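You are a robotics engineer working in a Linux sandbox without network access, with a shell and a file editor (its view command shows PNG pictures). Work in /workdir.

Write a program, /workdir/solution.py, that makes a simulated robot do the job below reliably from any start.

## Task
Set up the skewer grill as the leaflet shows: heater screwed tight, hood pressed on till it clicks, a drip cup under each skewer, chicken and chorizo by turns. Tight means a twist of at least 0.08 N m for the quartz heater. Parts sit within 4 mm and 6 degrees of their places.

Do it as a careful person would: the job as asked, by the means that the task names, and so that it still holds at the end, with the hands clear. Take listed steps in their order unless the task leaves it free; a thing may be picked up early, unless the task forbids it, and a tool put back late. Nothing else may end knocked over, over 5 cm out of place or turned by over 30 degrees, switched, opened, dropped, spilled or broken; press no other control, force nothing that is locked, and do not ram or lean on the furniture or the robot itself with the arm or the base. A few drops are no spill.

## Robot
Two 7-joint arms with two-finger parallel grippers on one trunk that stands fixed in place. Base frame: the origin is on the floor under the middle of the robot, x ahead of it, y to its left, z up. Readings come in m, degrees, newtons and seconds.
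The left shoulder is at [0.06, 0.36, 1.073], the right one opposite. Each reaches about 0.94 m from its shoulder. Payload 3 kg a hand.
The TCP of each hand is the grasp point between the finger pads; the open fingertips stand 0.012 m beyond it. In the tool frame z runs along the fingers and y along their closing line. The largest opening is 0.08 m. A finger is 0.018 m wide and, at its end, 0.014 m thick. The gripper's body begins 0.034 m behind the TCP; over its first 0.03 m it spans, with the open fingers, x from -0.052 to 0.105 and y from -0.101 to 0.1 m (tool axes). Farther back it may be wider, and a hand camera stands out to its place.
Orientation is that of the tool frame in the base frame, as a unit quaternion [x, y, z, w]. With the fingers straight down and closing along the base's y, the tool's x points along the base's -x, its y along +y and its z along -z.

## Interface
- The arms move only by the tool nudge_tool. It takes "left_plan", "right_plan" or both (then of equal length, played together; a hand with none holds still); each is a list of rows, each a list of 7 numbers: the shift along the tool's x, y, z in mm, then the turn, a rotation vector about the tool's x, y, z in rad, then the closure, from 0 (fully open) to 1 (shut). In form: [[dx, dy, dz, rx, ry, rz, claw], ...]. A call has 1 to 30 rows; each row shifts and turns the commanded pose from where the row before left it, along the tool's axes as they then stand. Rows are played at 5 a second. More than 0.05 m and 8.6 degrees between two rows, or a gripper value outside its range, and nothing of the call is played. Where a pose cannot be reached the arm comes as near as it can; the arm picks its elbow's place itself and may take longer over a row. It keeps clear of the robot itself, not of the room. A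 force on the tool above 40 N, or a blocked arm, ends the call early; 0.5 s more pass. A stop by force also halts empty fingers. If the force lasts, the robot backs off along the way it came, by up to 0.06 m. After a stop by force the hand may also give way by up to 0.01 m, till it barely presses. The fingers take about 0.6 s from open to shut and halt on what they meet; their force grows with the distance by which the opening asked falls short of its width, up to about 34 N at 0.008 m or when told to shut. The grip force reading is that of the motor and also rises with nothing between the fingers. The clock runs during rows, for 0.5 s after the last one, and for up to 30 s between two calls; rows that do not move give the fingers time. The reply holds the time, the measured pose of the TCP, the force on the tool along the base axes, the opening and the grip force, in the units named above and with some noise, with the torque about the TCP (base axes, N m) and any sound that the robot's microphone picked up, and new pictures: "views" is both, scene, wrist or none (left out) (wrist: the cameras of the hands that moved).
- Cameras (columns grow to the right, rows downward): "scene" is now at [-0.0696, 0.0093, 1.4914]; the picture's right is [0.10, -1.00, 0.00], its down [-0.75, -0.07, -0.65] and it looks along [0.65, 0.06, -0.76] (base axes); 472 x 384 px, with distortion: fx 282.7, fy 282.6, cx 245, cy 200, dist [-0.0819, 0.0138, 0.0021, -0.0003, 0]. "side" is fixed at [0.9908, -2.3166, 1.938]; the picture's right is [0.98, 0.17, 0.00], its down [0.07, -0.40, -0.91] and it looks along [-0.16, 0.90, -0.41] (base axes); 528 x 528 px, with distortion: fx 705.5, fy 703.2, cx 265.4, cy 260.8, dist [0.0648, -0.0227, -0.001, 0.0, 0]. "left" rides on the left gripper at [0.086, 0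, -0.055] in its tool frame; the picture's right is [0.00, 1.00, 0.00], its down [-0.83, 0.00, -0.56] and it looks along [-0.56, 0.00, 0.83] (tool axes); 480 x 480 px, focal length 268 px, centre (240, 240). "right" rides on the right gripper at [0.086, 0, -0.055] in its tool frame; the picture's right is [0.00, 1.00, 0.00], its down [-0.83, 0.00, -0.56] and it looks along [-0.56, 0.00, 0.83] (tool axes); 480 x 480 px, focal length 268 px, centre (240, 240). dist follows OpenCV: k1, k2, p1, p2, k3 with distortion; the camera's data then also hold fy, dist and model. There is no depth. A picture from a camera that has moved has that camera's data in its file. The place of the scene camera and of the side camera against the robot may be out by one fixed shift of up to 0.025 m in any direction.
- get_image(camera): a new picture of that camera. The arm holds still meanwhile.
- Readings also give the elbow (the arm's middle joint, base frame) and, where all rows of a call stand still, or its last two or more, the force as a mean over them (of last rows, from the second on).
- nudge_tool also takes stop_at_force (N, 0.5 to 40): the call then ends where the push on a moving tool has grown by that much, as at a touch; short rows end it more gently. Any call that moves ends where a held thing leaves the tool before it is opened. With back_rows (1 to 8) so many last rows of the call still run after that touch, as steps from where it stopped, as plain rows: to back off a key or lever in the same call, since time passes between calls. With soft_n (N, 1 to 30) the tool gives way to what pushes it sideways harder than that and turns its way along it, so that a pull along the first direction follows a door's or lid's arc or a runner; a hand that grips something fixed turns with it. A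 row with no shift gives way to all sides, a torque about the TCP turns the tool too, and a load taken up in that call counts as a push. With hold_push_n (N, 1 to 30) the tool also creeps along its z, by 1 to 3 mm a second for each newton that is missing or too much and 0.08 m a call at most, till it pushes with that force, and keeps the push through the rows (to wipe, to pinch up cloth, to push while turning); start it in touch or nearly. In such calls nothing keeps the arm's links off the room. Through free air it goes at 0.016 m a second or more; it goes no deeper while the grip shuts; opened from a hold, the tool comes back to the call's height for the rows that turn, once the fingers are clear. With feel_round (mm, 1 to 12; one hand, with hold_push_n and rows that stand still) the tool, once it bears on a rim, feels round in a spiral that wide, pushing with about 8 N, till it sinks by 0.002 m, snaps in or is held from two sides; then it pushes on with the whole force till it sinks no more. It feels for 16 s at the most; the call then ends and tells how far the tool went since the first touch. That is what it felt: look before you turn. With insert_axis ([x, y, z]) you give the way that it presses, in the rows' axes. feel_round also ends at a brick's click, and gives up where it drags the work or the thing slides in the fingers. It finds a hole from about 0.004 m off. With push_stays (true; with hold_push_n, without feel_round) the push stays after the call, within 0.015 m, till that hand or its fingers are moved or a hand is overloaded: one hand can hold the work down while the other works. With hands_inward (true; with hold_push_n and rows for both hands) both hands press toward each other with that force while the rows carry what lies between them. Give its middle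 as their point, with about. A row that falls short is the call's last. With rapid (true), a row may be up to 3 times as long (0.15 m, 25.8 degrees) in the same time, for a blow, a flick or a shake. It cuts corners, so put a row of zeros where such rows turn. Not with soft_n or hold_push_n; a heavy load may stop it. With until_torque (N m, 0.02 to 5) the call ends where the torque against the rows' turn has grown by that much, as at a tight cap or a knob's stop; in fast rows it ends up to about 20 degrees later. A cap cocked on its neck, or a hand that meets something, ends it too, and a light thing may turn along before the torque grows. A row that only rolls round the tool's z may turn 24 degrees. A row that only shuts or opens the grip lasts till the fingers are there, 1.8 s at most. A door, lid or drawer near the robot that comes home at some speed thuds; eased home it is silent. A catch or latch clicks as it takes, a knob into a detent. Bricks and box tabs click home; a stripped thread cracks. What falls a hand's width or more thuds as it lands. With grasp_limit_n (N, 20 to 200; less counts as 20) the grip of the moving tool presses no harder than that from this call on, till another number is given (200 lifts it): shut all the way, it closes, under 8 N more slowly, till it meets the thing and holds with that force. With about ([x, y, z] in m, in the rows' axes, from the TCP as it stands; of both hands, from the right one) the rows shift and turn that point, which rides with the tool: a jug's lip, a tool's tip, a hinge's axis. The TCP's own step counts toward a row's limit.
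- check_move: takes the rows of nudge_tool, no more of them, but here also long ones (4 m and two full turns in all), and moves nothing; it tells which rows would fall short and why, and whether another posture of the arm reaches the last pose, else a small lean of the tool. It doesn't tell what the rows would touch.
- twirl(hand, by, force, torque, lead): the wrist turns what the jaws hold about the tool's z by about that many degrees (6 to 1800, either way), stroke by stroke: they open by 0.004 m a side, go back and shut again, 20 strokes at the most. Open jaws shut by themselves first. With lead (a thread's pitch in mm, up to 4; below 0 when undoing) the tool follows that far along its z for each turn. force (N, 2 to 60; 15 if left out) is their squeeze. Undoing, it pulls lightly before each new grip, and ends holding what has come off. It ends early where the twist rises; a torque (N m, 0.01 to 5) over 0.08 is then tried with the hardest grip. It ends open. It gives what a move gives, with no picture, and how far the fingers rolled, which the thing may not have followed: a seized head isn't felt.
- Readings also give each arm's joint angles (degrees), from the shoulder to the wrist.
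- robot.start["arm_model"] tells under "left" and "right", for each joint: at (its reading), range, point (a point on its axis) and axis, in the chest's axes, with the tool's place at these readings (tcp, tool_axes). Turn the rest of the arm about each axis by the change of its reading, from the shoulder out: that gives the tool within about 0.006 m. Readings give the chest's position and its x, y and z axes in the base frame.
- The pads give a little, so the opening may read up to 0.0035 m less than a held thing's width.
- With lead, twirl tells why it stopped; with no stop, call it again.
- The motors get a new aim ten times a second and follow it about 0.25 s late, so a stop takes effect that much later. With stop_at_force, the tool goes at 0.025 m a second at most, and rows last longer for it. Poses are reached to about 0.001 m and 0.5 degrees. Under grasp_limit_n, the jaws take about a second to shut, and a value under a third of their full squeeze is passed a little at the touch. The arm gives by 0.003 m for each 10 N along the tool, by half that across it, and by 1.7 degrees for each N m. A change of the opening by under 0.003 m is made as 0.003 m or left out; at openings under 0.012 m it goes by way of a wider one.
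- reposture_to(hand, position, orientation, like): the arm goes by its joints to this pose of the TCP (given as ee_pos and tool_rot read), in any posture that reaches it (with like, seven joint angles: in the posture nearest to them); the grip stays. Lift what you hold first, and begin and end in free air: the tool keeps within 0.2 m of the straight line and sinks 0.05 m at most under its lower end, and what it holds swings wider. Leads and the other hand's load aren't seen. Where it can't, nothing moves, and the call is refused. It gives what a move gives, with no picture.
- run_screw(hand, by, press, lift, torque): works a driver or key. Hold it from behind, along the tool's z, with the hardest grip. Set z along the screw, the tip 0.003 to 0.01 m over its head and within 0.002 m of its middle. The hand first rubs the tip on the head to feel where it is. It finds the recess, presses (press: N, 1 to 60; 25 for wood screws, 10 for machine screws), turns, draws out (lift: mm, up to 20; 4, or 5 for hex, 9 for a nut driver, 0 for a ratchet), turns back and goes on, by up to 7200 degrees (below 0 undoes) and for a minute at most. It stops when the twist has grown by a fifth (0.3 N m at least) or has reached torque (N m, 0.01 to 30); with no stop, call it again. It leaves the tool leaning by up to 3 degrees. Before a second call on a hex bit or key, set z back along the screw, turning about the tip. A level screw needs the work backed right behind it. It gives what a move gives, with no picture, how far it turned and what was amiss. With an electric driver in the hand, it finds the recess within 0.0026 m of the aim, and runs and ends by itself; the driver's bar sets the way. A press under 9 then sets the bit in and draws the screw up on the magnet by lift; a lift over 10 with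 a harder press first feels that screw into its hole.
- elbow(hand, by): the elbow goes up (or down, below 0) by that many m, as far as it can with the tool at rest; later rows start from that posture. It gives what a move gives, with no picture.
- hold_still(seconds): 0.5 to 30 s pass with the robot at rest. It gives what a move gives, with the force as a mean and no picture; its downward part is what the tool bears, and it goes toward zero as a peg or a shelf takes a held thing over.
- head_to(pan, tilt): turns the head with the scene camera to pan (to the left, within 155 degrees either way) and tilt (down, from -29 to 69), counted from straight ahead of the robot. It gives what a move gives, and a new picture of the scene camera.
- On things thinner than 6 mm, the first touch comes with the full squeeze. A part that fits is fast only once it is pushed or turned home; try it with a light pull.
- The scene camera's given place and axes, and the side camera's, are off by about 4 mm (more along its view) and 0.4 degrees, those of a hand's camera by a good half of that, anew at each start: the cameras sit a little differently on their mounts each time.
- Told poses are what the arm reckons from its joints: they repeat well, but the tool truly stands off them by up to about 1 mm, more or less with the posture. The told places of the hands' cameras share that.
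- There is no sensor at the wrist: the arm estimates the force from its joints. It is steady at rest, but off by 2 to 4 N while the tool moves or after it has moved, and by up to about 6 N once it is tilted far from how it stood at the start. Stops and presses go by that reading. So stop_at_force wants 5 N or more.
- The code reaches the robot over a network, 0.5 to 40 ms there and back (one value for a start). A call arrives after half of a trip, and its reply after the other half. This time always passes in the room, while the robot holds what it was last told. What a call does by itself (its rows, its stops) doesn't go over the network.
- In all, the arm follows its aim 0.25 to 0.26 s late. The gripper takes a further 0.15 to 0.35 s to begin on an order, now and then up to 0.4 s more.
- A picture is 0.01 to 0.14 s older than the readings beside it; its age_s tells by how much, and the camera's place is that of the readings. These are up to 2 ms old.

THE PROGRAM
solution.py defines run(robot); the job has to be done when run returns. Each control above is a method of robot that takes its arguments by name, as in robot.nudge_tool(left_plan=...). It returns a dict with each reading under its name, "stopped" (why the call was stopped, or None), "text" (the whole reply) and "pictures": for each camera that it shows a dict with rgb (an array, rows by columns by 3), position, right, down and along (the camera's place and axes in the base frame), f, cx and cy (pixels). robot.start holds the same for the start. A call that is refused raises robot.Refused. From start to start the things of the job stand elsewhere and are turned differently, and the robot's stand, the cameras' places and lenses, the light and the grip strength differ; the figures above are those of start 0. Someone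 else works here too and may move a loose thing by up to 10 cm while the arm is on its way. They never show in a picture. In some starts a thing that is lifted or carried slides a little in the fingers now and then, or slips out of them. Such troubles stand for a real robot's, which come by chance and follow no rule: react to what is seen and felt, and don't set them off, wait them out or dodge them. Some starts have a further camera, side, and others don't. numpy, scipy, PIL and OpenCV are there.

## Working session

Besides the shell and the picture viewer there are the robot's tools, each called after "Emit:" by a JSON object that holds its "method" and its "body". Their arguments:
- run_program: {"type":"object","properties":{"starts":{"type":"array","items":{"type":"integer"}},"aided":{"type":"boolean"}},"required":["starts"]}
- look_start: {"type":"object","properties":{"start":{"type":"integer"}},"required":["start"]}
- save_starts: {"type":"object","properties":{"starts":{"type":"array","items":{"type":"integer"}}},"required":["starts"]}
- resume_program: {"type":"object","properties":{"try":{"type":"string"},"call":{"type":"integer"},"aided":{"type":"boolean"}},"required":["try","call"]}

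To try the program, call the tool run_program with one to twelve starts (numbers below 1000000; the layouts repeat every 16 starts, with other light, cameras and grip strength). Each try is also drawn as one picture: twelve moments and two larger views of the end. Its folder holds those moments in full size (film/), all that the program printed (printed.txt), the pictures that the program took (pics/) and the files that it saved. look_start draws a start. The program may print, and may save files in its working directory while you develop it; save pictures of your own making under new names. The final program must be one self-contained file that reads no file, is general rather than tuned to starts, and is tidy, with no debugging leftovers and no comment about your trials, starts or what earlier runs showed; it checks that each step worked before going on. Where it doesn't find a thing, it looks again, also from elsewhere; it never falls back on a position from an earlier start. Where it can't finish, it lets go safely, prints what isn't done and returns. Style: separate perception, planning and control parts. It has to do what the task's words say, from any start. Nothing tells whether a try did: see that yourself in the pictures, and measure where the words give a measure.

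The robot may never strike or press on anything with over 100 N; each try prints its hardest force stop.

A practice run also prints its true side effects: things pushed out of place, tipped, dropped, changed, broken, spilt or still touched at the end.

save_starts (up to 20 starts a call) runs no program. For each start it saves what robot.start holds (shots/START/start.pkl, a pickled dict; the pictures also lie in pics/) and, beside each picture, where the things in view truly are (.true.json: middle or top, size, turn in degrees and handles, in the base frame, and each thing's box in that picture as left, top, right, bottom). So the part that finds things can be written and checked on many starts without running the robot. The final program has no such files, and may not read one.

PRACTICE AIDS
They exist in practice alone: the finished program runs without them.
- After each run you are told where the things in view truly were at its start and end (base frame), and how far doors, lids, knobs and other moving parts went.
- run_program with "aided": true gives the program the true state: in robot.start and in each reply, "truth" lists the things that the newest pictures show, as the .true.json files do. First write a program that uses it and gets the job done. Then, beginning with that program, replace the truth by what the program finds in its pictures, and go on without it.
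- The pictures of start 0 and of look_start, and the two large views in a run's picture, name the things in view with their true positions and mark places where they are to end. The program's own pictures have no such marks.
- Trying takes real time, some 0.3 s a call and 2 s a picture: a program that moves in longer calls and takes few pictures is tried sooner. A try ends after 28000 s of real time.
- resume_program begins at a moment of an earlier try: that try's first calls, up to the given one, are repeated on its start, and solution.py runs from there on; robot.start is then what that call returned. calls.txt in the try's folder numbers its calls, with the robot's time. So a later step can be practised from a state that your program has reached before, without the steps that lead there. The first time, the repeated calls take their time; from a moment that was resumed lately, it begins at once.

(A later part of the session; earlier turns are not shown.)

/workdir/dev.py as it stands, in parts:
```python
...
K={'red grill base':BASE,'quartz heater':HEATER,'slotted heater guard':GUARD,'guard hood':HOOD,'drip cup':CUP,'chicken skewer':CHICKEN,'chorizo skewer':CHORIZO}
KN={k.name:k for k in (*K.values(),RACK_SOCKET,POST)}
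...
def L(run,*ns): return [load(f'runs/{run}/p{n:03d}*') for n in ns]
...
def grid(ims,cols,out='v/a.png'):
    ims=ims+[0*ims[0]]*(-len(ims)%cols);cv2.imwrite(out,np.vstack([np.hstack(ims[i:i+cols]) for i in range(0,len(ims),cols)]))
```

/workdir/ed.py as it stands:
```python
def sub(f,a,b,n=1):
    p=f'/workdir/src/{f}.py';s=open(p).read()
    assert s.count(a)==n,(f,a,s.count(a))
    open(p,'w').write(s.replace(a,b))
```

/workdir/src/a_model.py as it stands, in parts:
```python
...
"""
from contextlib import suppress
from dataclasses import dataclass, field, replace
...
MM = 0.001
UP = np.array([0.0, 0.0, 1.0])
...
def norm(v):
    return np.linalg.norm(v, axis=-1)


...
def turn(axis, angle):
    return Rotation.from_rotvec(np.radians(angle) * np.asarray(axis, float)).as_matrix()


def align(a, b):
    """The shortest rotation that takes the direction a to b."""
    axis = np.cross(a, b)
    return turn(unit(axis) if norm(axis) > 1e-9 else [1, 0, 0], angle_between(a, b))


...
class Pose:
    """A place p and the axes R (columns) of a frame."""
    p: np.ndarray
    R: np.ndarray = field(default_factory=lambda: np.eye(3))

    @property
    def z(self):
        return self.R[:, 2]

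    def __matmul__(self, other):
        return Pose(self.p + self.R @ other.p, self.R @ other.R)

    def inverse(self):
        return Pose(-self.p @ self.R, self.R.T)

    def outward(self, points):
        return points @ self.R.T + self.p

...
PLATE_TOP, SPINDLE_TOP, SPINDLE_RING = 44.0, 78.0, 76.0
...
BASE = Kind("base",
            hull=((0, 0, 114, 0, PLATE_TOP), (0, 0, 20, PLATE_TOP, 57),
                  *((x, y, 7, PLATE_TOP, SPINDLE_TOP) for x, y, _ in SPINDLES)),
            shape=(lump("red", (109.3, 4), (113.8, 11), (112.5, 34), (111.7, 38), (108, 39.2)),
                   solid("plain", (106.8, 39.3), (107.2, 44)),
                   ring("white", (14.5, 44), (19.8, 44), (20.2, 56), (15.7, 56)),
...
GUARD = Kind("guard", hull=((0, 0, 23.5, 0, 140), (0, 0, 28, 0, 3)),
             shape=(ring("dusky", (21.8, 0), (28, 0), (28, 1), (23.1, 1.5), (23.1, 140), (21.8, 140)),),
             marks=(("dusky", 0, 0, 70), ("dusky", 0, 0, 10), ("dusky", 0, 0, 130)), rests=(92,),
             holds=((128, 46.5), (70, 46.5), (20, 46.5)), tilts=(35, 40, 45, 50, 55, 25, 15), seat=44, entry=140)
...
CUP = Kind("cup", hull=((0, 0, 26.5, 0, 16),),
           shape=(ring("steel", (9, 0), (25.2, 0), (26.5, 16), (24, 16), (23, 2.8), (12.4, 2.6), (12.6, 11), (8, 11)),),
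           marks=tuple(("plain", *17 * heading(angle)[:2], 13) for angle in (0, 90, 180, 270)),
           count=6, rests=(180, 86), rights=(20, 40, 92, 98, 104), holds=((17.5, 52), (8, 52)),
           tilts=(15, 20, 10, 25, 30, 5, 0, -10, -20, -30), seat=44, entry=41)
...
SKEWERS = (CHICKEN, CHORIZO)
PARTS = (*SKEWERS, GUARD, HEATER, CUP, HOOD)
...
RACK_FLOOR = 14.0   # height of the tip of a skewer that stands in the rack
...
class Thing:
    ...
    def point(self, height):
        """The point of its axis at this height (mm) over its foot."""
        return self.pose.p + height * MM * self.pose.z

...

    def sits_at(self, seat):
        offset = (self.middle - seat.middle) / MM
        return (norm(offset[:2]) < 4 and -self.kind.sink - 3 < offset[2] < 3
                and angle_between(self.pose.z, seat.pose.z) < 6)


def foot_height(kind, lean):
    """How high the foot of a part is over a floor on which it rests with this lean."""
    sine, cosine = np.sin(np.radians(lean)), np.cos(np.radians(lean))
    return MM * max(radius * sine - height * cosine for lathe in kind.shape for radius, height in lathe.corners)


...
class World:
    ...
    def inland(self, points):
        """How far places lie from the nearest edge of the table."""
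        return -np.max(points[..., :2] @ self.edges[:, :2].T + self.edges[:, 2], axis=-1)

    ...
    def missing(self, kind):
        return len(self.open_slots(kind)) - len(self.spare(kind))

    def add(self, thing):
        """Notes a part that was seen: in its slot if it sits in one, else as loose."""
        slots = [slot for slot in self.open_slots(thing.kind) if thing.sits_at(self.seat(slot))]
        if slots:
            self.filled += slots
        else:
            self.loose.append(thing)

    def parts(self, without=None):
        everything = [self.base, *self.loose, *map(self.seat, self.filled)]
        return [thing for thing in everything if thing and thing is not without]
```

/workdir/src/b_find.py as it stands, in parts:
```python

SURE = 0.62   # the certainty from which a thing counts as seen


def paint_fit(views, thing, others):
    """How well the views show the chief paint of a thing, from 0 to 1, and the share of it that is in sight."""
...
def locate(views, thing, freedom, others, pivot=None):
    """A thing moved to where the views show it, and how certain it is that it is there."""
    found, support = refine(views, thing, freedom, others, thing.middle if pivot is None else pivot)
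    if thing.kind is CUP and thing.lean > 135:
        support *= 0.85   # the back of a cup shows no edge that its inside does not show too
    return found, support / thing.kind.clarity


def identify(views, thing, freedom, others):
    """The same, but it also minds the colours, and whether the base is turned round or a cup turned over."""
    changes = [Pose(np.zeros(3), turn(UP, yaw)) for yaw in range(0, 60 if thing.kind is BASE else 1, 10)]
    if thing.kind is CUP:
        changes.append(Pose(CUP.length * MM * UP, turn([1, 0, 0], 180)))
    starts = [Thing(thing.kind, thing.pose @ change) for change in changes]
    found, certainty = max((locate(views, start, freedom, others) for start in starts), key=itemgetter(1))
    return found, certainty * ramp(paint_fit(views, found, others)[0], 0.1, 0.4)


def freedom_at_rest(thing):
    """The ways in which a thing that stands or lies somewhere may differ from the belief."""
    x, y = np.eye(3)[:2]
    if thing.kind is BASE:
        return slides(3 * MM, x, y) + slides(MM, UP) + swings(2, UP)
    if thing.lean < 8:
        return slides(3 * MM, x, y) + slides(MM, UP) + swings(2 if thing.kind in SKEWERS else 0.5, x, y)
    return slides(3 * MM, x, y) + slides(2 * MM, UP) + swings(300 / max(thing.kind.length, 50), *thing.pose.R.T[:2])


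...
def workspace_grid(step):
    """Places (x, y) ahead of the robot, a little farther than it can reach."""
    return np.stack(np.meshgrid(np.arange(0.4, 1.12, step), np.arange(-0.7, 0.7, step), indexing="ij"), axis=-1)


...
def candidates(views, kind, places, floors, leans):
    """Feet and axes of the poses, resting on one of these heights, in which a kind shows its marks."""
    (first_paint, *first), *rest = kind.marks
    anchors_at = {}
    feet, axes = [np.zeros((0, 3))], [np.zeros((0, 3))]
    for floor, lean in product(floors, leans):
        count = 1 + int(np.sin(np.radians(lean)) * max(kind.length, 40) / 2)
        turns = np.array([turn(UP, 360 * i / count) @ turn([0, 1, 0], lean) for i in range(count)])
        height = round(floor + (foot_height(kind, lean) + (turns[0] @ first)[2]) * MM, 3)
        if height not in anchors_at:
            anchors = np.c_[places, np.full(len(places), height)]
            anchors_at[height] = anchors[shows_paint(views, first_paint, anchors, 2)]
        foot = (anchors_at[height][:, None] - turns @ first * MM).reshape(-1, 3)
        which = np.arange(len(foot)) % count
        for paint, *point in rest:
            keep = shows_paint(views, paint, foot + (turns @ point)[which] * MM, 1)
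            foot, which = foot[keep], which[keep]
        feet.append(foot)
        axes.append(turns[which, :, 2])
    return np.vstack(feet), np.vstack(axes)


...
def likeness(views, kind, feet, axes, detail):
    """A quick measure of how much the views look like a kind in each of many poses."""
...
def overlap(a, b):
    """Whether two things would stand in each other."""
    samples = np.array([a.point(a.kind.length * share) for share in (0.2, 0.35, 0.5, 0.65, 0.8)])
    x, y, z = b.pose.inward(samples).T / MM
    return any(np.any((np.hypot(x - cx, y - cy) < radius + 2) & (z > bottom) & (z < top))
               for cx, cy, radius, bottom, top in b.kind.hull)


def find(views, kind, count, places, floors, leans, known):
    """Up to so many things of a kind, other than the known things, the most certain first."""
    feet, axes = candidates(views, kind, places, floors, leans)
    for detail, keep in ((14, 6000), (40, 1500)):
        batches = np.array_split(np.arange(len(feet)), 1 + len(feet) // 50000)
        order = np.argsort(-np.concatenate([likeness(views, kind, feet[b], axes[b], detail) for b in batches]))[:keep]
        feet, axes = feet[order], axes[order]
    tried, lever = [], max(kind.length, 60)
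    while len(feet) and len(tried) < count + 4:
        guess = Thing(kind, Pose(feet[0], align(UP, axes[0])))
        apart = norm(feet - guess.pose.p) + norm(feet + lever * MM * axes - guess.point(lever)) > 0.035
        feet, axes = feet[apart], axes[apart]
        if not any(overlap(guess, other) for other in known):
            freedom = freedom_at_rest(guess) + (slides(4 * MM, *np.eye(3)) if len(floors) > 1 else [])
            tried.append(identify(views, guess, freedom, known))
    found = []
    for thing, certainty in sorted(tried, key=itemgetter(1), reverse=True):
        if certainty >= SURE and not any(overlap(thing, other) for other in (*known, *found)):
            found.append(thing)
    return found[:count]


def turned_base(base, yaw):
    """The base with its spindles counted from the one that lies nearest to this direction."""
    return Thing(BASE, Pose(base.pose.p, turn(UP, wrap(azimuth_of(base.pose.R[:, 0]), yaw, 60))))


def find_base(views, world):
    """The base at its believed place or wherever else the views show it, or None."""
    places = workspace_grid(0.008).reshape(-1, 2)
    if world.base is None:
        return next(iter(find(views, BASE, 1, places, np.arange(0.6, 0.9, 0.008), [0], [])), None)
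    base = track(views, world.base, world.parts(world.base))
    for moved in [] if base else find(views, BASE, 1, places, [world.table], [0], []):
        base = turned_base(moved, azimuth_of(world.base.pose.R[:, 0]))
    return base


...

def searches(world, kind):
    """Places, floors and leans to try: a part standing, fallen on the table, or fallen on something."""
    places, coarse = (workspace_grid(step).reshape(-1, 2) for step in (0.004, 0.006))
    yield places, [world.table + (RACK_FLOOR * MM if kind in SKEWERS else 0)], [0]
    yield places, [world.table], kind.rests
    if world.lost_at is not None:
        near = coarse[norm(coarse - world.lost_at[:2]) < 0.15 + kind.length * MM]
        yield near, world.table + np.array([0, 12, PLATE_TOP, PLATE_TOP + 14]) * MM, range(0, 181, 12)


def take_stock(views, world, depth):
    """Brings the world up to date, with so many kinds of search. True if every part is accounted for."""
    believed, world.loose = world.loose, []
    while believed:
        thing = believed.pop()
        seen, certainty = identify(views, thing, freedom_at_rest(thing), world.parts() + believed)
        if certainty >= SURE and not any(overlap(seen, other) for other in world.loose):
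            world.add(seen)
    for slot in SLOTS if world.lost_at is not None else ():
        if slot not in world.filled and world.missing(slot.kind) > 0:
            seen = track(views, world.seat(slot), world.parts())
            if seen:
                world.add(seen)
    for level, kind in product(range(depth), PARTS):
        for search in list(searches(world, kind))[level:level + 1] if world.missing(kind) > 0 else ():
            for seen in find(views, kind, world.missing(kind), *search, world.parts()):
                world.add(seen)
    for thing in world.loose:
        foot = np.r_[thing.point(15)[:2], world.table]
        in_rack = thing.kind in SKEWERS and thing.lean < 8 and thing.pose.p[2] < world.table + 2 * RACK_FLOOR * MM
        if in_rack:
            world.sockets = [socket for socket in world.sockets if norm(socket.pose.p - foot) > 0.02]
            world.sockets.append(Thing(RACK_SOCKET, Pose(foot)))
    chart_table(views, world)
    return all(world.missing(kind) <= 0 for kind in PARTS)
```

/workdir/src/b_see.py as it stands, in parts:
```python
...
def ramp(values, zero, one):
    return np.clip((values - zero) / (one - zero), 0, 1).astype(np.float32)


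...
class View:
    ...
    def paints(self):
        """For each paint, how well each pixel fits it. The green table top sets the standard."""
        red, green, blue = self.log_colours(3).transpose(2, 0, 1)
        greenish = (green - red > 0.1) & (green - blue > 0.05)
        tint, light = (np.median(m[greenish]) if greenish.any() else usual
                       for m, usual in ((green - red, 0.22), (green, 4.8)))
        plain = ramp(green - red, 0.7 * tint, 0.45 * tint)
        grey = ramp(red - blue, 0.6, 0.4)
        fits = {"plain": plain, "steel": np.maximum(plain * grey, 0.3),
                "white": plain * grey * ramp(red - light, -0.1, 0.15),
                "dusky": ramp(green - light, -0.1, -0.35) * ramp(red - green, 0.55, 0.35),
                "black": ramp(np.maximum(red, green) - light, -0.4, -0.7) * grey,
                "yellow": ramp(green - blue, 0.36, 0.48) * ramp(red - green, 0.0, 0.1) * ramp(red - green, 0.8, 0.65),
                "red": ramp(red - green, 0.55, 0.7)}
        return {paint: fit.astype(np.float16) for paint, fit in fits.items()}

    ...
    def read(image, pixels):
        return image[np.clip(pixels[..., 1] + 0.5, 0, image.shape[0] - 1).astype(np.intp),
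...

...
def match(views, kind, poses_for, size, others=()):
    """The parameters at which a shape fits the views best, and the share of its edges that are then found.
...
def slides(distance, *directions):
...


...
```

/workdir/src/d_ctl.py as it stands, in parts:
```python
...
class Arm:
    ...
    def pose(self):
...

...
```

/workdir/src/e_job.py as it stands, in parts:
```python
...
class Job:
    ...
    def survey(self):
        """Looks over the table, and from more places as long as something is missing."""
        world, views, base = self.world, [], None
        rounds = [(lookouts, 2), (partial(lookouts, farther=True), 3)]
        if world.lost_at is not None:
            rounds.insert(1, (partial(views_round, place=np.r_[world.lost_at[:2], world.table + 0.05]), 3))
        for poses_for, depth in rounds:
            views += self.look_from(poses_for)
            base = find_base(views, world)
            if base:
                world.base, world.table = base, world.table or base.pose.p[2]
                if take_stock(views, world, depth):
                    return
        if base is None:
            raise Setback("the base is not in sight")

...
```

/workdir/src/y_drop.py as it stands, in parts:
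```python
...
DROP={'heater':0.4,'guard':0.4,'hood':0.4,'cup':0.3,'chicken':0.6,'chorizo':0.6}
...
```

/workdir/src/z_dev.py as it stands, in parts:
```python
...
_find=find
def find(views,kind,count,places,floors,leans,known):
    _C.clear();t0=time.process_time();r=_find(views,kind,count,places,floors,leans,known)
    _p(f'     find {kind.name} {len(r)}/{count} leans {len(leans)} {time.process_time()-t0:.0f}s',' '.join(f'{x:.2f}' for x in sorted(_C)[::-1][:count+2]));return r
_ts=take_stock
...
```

View /workdir/v/a.png

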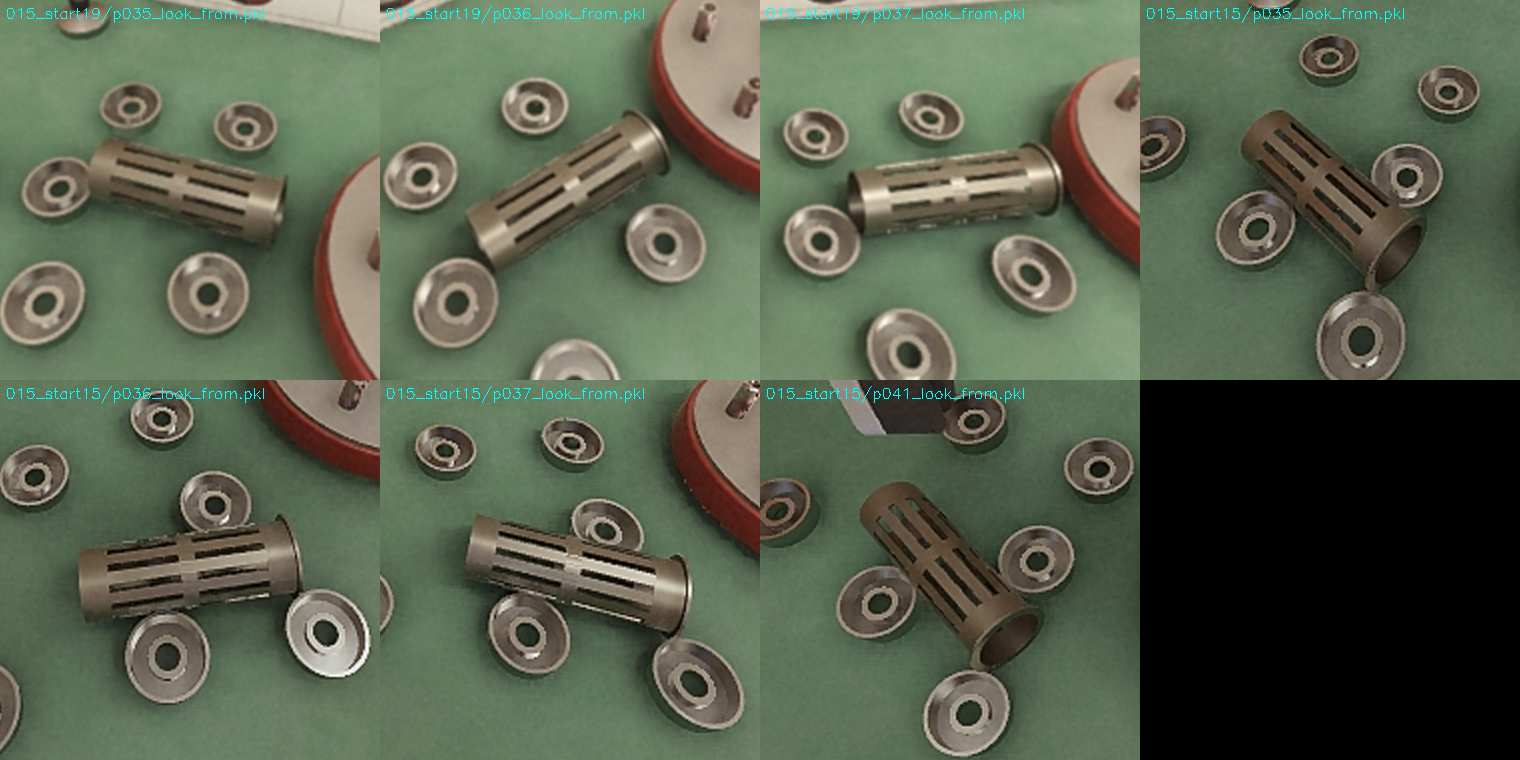

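```bash
cd /workdir && cat > t2.py <<'EOF'
from ed import sub
sub('b_see','''"dusky": ramp(green - light, -0.1, -0.35) * ramp(red - green, 0.55, 0.35),''','''"dusky": ramp(green - light - 0.5 * plain, -0.1, -0.35) * ramp(red - green, 0.55, 0.35),''')
s=open('src/b_find.py').read()
def rep(a,b,new):
    global s
    i=s.index(a);j=s.index(b,i);s=s[:i]+new+s[j:]
rep('def identify','def freedom_at_rest','''def identify(views, thing, freedom, others):
    """The same, but it also minds the colours, and whether the base is turned round or a part turned over."""
    kind = thing.kind
    starts = [thing.pose @ Pose(np.zeros(3), turn(UP, yaw)) for yaw in range(0, 60 if kind is BASE else 1, 10)]
    results = [locate(views, Thing(kind, start), freedom, others) for start in starts]
    if kind in (CUP, GUARD):
        over = results[0][0].pose @ Pose(kind.length * MM * UP, turn([1, 0, 0], 180))
        results.append(locate(views, Thing(kind, over), freedom, others))
    found, certainty = max(results, key=itemgetter(1))
    return found, certainty * ramp(paint_fit(views, found, others)[0], 0.1, 0.4)


''')
s=s.replace('''    if thing.kind is CUP and thing.lean > 135:
        support *= 0.85   # the back of a cup shows no edge that its inside does not show too
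''','''    if thing.kind in (CUP, GUARD) and thing.lean > 135:
        support *= 0.85   # upside down, these show hardly an edge that they do not show upright too
''')
rep('def find(','def turned_base','''def sightings(views, kind, count, search, known):
    """So many likely poses of a kind that a search gives, clear of the known things, with their certainties."""
    feet, axes = candidates(views, kind, *search)
    for detail, keep in ((14, 6000), (40, 1500)):
        batches = np.array_split(np.arange(len(feet)), 1 + len(feet) // 50000)
        order = np.argsort(-np.concatenate([likeness(views, kind, feet[b], axes[b], detail) for b in batches]))[:keep]
        feet, axes = feet[order], axes[order]
    tried, lever = [], max(kind.length, 60)
    while len(feet) and len(tried) < count:
        guess = Thing(kind, Pose(feet[0], align(UP, axes[0])))
        apart = norm(feet - guess.pose.p) + norm(feet + lever * MM * axes - guess.point(lever)) > 0.035
        feet, axes = feet[apart], axes[apart]
        if not any(overlap(guess, other) for other in known):
            freedom = freedom_at_rest(guess) + (slides(4 * MM, *np.eye(3)) if len(search.floors) > 1 else [])
            tried.append(identify(views, guess, freedom, known))
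    return tried


def find(views, kind, count, searches, known):
    """Up to so many things of a kind, other than the known things, the most certain first."""
    tried = [seen for search in searches for seen in sightings(views, kind, count + 4, search, known)]
    lowest = min(min(search.floors) for search in searches) - 8 * MM
    found = []
    for thing, certainty in sorted(tried, key=itemgetter(1), reverse=True):
        if certainty >= SURE and thing.bottom > lowest and not any(overlap(thing, t) for t in (*known, *found)):
            found.append(thing)
    return found[:count]


''')
s=s.replace('find(views, BASE, 1, places, np.arange(0.6, 0.9, 0.008), [0], [])','find(views, BASE, 1, [Search(places, np.arange(0.6, 0.9, 0.008), [0])], [])')
s=s.replace('find(views, BASE, 1, places, [world.table], [0], [])','find(views, BASE, 1, [Search(places, [world.table], [0])], [])')
s=s.replace('''SURE = 0.62   # the certainty from which a thing counts as seen
''','''SURE = 0.62   # the certainty from which a thing counts as seen
Search = namedtuple("Search", "places floors leans")
''')
rep('def searches(','    believed, world.loose','''def searches_for(world, kind, fallen):
    """Where and how to look for a part: standing, or fallen on the table or, near where it was lost, on something."""
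    places, coarse = (workspace_grid(step).reshape(-1, 2) for step in (0.004, 0.006))
    if world.edges is not None:
        places, coarse = (grid[world.inland(grid) > -0.01] for grid in (places, coarse))
    if not fallen:
        return [Search(places, [world.table + (RACK_FLOOR * MM if kind in SKEWERS else 0)], [0])]
    searches = [Search(places, [world.table], kind.rests)]
    if world.lost_at is not None:
        near = coarse[norm(coarse - world.lost_at[:2]) < 0.15 + kind.length * MM]
        floors = world.table + np.array([0, 12, PLATE_TOP, PLATE_TOP + 14]) * MM
        searches.append(Search(near, floors, range(0, 181, 12)))
    return searches


def take_stock(views, world, fallen_too):
    """Brings the world up to date. True if every part is accounted for."""
''')
rep('    for level, kind in','    for thing in world.loose:\n        foot','''    for fallen, kind in product((False, True)[:1 + fallen_too], PARTS):
        if world.missing(kind) > 0:
            for seen in find(views, kind, world.missing(kind), searches_for(world, kind, fallen), world.parts()):
                world.add(seen)
''')
open('src/b_find.py','w').write(s)
sub('a_model','from contextlib','from collections import namedtuple\nfrom contextlib')
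sub('a_model','''    def sits_at(self''','''    @property
    def bottom(self):
        return self.pose.p[2] - foot_height(self.kind, self.lean)

    def sits_at(self''')
sub('b_find','height = round(floor + (foot_height(kind, lean) + (turns[0] @ first)[2]) * MM, 3)','height = round(floor + foot_height(kind, lean) + (turns[0] @ first)[2] * MM, 3)')
sub('e_job','''        rounds = [(lookouts, 2), (partial(lookouts, farther=True), 3)]
''','''        rounds = [lookouts, partial(lookouts, farther=True)]
''')
sub('e_job','''(partial(views_round, place=np.r_[world.lost_at[:2], world.table + 0.05]), 3))
        for poses_for, depth in rounds:''','''partial(views_round, place=np.r_[world.lost_at[:2], world.table + 0.05]))
        for poses_for in rounds:''')
sub('e_job','take_stock(views, world, depth)','take_stock(views, world, fallen_too=poses_for is not lookouts)')
sub('z_dev','places,floors,leans,known','searches,known',2)
sub('z_dev','leans {len(leans)}','searches {len(searches)}')
EOF
python t2.py; cat > tfall.py <<'EOF'
from dev import *
import dev,re,resource
from multiprocessing import Pool
def cases(pat):
    for d in sorted(glob.glob(f'runs/{pat}*')):
        for l in open(d+'/log.txt'):
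            m=re.match(r'\[\d+ p(\d+) c\d+\] +(?:DROP|call setback the) (\w+)',l)
            if m and m[2] in KN: yield d[5:],int(m[1]),m[2]
def views_of(r,n,most=12):
    vs=[]
    while len(vs)<most and glob.glob(f'runs/{r}/p{n+1+len(vs):03d}_look_from*'):vs+=L(r,n+1+len(vs))
    return vs
def one(c):
    r,n,k=c;k=KN[k];vs=views_of(r,n);w=vs[0].w;T=[x for v in vs for x in v.d['truth'] if x['name'] in K]
    near=lambda t:min([x for x in T if K[x['name']] is t.kind],key=lambda x:norm(t.middle-x['centre']),default=dict(centre=[0,0,0],tilt=0))
    w.loose=[t for t in w.loose if norm(t.middle-near(t)['centre'])<0.012]
    out=f'{r} p{n} {k.name} v{len(vs)}:';t0=time.time()
    for fallen in (0,1):
        tr=[s for se in searches_for(w,k,fallen) for s in sightings(vs,k,5,se,w.parts())]
        tr=[s for s in tr if s[0].bottom>w.table-.008 and not any(overlap(s[0],t) for t in w.parts())];tr.sort(key=lambda s:-s[1])
        if tr and tr[0][1]>SURE:break
    if not tr:return out+' none'
    t,c=tr[0];x=near(t);out+=f' {c:.2f} err {((t.middle-x["centre"])/MM).round()} lean {t.lean:.0f}/{x["tilt"]}'
    t,c=identify(vs,t,freedom_at_rest(t),w.parts());out+=f' again {c:.2f} {((t.middle-x["centre"])/MM).round()}'
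    f=[(s[1],s[0].lean) for s in tr if norm(s[0].middle-near(s[0])['centre'])>0.03][:1]
    return out+f' false {np.round(f,2)} {time.time()-t0:.0f}s {resource.getrusage(0).ru_maxrss//1000}MB'
if __name__=='__main__':
    with Pool(2) as p:
        for o in p.imap(one,[c for c in cases(sys.argv[1]) if len(sys.argv)<3 or c[2] in sys.argv[2:]]):print(o,flush=True)
EOF
timeout 570 python tfall.py 015
```

```text
015_start12 p44 hood v6: 1.00 err [-0.  0. -1.] lean 0/0 again 1.00 [-0.  0. -1.] false [[0.04 0.  ]] 1s 183MB
015_start12 p60 cup v6: 0.86 err [ 1. -0. -1.] lean 0/0 again 0.87 [ 0. -0. -0.] false [[0.41 0.06]] 3s 197MB
015_start12 p84 cup v6: 0.99 err [ 0. -0. -0.] lean 0/0 again 0.98 [ 0. -0. -0.] false [[0.41 0.04]] 3s 199MB
015_start12 p124 chicken v9: 1.25 err [ 1.  1. -2.] lean 73/74 again 1.24 [ 1.  1. -2.] false [[ 0.18 85.86]] 3s 237MB
015_start12 p143 chicken v6: 1.28 err [ 2. -1.  1.] lean 94/90 again 1.34 [ 2. -1.  1.] false [[  0.55 108.25]] 2s 199MB
015_start12 p151 chorizo v12: 0.14 err [-49. -28.  45.] lean 12/1 again 0.15 [-49. -28.  45.] false [[ 0.14 12.01]] 2s 281MB
015_start14 p60 cup v6: 0.95 err [-1.  1. -0.] lean 0/0 again 0.96 [-1.  1. -1.] false [[0.43 0.13]] 3s 237MB
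015_start14 p138 chorizo v6: 0.99 err [-3. -0. -1.] lean 89/90 again 0.99 [-3. -1. -1.] false [[ 0.42 93.5 ]] 2s 281MB
015_start15 p34 guard v12: 0.83 err [ 0.  1. -1.] lean 91/92 again 0.83 [ 0.  1. -1.] false [[ 0.43 21.45]] 158s 469MB
015_start15 p96 cup v10: 1.00 err [-1. -0. -2.] lean 0/0 again 1.00 [-1. -0. -2.] false [[0.42 0.11]] 4s 281MB
015_start15 p124 cup v6: 1.02 err [-1.  1. -1.] lean 0/0 again 1.02 [-1.  1. -1.] false [[0.4  0.13]] 2s 281MB
015_start15 p148 chicken v12: 0.00 err [ 117. -133.  -84.] lean 94/1 again 0.00 [ 117. -133.  -84.] false [[ 0.   94.17]] 3s 285MB
015_start15 p184 chorizo v12: 1.04 err [-2.  1. -1.] lean 90/90 again 1.05 [-2.  1. -1.] false [] 5s 289MB
015_start15 p217 chorizo v12: 1.03 err [ 1.  1. -1.] lean 76/75 again 1.03 [ 1.  1. -1.] false [] 4s 307MB
015_start16 p34 guard v12: 0.75 err [ 3. -0. -4.] lean 92/92 again 0.75 [ 3. -0. -4.] false [] 112s 418MB
015_start16 p59 cup v12: 0.89 err [-0.  1. -0.] lean 0/0 again 0.89 [-0.  1. -0.] false [[0.39 0.02]] 5s 418MB
015_start16 p136 chicken v12: 1.03 err [-0.  0. -1.] lean 102/101 again 1.06 [-0.  1. -1.] false [] 3s 418MB
015_start16 p161 chicken v12: 1.03 err [-3.  3.  3.] lean 107/101 again 1.05 [-2.  3.  2.] false [] 3s 418MB
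015_start16 p191 chorizo v12: 0.91 err [-0.  1. -2.] lean 86/87 again 0.92 [-0.  1. -2.] false [] 3s 418MB
015_start16 p219 chorizo v12: 0.92 err [ 1. -1. -3.] lean 90/90 again 0.91 [ 1. -0. -3.] false [] 4s 418MB
015_start18 p28 heater v6: 1.17 err [ 1. -1. -1.] lean 0/0 again 1.18 [ 1. -1. -1.] false [[0.31 0.24]] 2s 418MB
015_start18 p58 hood v6: 1.07 err [-1.  0. -0.] lean 0/0 again 1.08 [-1.  0. -1.] false [[0.15 0.04]] 1s 418MB
015_start18 p74 cup v12: 0.73 err [-0.  0. -1.] lean 0/3 again 0.72 [-0.  0. -1.] false [[ 0.43 92.39]] 81s 418MB
015_start18 p156 chicken v9: 1.06 err [ 1. -2. -2.] lean 111/110 again 1.07 [ 1. -2. -1.] false [[ 0.34 93.98]] 3s 469MB
015_start18 p175 chicken v12: 0.92 err [ 3. -1.  1.] lean 19/16 again 1.04 [ 2. -1.  1.] false [[ 0.08 90.82]] 3s 469MB
015_start18 p200 chorizo v12: 1.12 err [-1.  0. -1.] lean 91/90 again 1.13 [-1.  0. -1.] false [] 4s 469MB
015_start19 p34 guard v12: 0.79 err [-1.  0.  0.] lean 91/92 again 0.79 [-1.  0.  0.] false [[ 0.47 11.3 ]] 131s 469MB
015_start19 p56 cup v9: 0.90 err [-1.  0. -1.] lean 28/29 again 0.89 [-1.  0. -2.] false [[  0.66 108.4 ]] 31s 418MB
015_start19 p101 chicken v9: 1.18 err [ 0. -0. -1.] lean 28/29 again 1.18 [-1.  0. -0.] false [] 2s 418MB
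015_start19 p120 chicken v12: 1.35 err [-1.  2. -0.] lean 91/90 again 1.35 [-1.  2. -1.] false [] 4s 418MB
015_start4 p44 guard v10: 0.87 err [-1.  2. -1.] lean 91/92 again 0.87 [-1.  2. -1.] false [[ 0.38 34.85]] 76s 418MB
015_start4 p122 chicken v12: 1.21 err [1. 2. 0.] lean 83/82 again 1.18 [1. 2. 0.] false [] 3s 469MB
015_start4 p146 chicken v6: 0.96 err [ 1.  0. -0.] lean 2/3 again 0.96 [ 1. -1. -0.] false [] 1s 469MB
015_start4 p162 chicken v6: 1.11 err [0. 3. 3.] lean 93/90 again 1.10 [1. 2. 2.] false [] 2s 469MB
015_start4 p170 chorizo v6: 1.09 err [ 0.  0. -2.] lean 99/100 again 1.11 [ 0.  0. -2.] false [] 3s 469MB
015_start4 p194 chorizo v6: 1.11 err [ 0.  1. -2.] lean 88/90 again 1.14 [ 0.  1. -2.] false [] 2s 469MB
015_start9 p34 guard v9: 0.74 err [-0.  1. -1.] lean 91/92 again 0.74 [-0.  1. -2.] false [] 59s 469MB
015_start9 p71 hood v6: 0.95 err [-2.  0.  0.] lean 0/0 again 0.94 [-2.  0.  0.] false [[0.09 0.01]] 1s 418MB
015_start9 p87 cup v6: 0.86 err [-1. -0.  0.] lean 0/0 again 0.85 [-1. -0.  0.] false [[0.41 0.11]] 3s 418MB
015_start9 p171 chicken v6: 1.41 err [-3.  1.  1.] lean 90/90 again 1.41 [-3.  1.  1.] false [[ 0.46 86.16]] 2s 418MB
015_start9 p187 chicken v9: 0.99 err [ 1.  1. -1.] lean 97/96 again 0.99 [ 1.  2. -1.] false [] 3s 418MB
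015_start9 p198 chorizo v6: 1.17 err [-2.  0. -1.] lean 91/90 again 1.17 [-2.  0. -1.] false [] 2s 418MB
015_start9 p222 chorizo v9: 0.83 err [ 0.  1. -3.] lean 91/90 again 0.85 [ 1.  2. -3.] false [] 4s 418MB
```

```bash
cd /workdir && ls && wc -l src/*.py && cat build.py && cat ed.py && cat sm.sh
```

```text
build.py
cal.py
cam0.py
crop.py
dev.py
dims.py
ed.py
kin0.py
lib0.py
mont.py
mounts.pkl
old
pics
runs
shots
sm.sh
solution.py
src
start0
t.py
t2.py
t3.py
t4.py
tfall.py
tplan.py
tr.py
v
   312 src/a_model.py
   292 src/b_find.py
   310 src/b_see.py
   545 src/c_plan.py
   147 src/d_ctl.py
   381 src/e_job.py
   111 src/stub.py
    34 src/y_drop.py
    84 src/z_dev.py
  2216 total
import sys
parts=['a_model','b_see','b_find','c_plan','d_ctl','e_job']+sys.argv[1:]
open('/workdir/solution.py','w').write(''.join(open(f'/workdir/src/{p}.py').read() for p in parts))
def sub(f,a,b,n=1):
    p=f'/workdir/src/{f}.py';s=open(p).read()
    assert s.count(a)==n,(f,a,s.count(a))
    open(p,'w').write(s.replace(a,b))
for f in runs/$1*/log.txt; do echo "== $f"; grep -E "Setback|DROP|\] GIVEUP|TRUTH|UNSEEN|SHORT|ELBOW|Not done|Trace|Error|NEW|to table|END|lean ([1-9][0-9]+) to|PUSH" $f | grep -v "was let go" | sed -E 's/Setback in putting on the /SB /; s/ +/ /g; s/\.[0-9]( |\])/\1/g; s/ short 0//; s/ early 0.0$//; s/^\[[0-9]+ (p[0-9]+) c[0-9]+\]/\1/' | awk '{k=$0; sub(/^p[0-9]+ /,"",k); if(!(k in s)){print}; s[k]=1}' | cut -c1-${2:-150} | head -${3:-40}; done
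```

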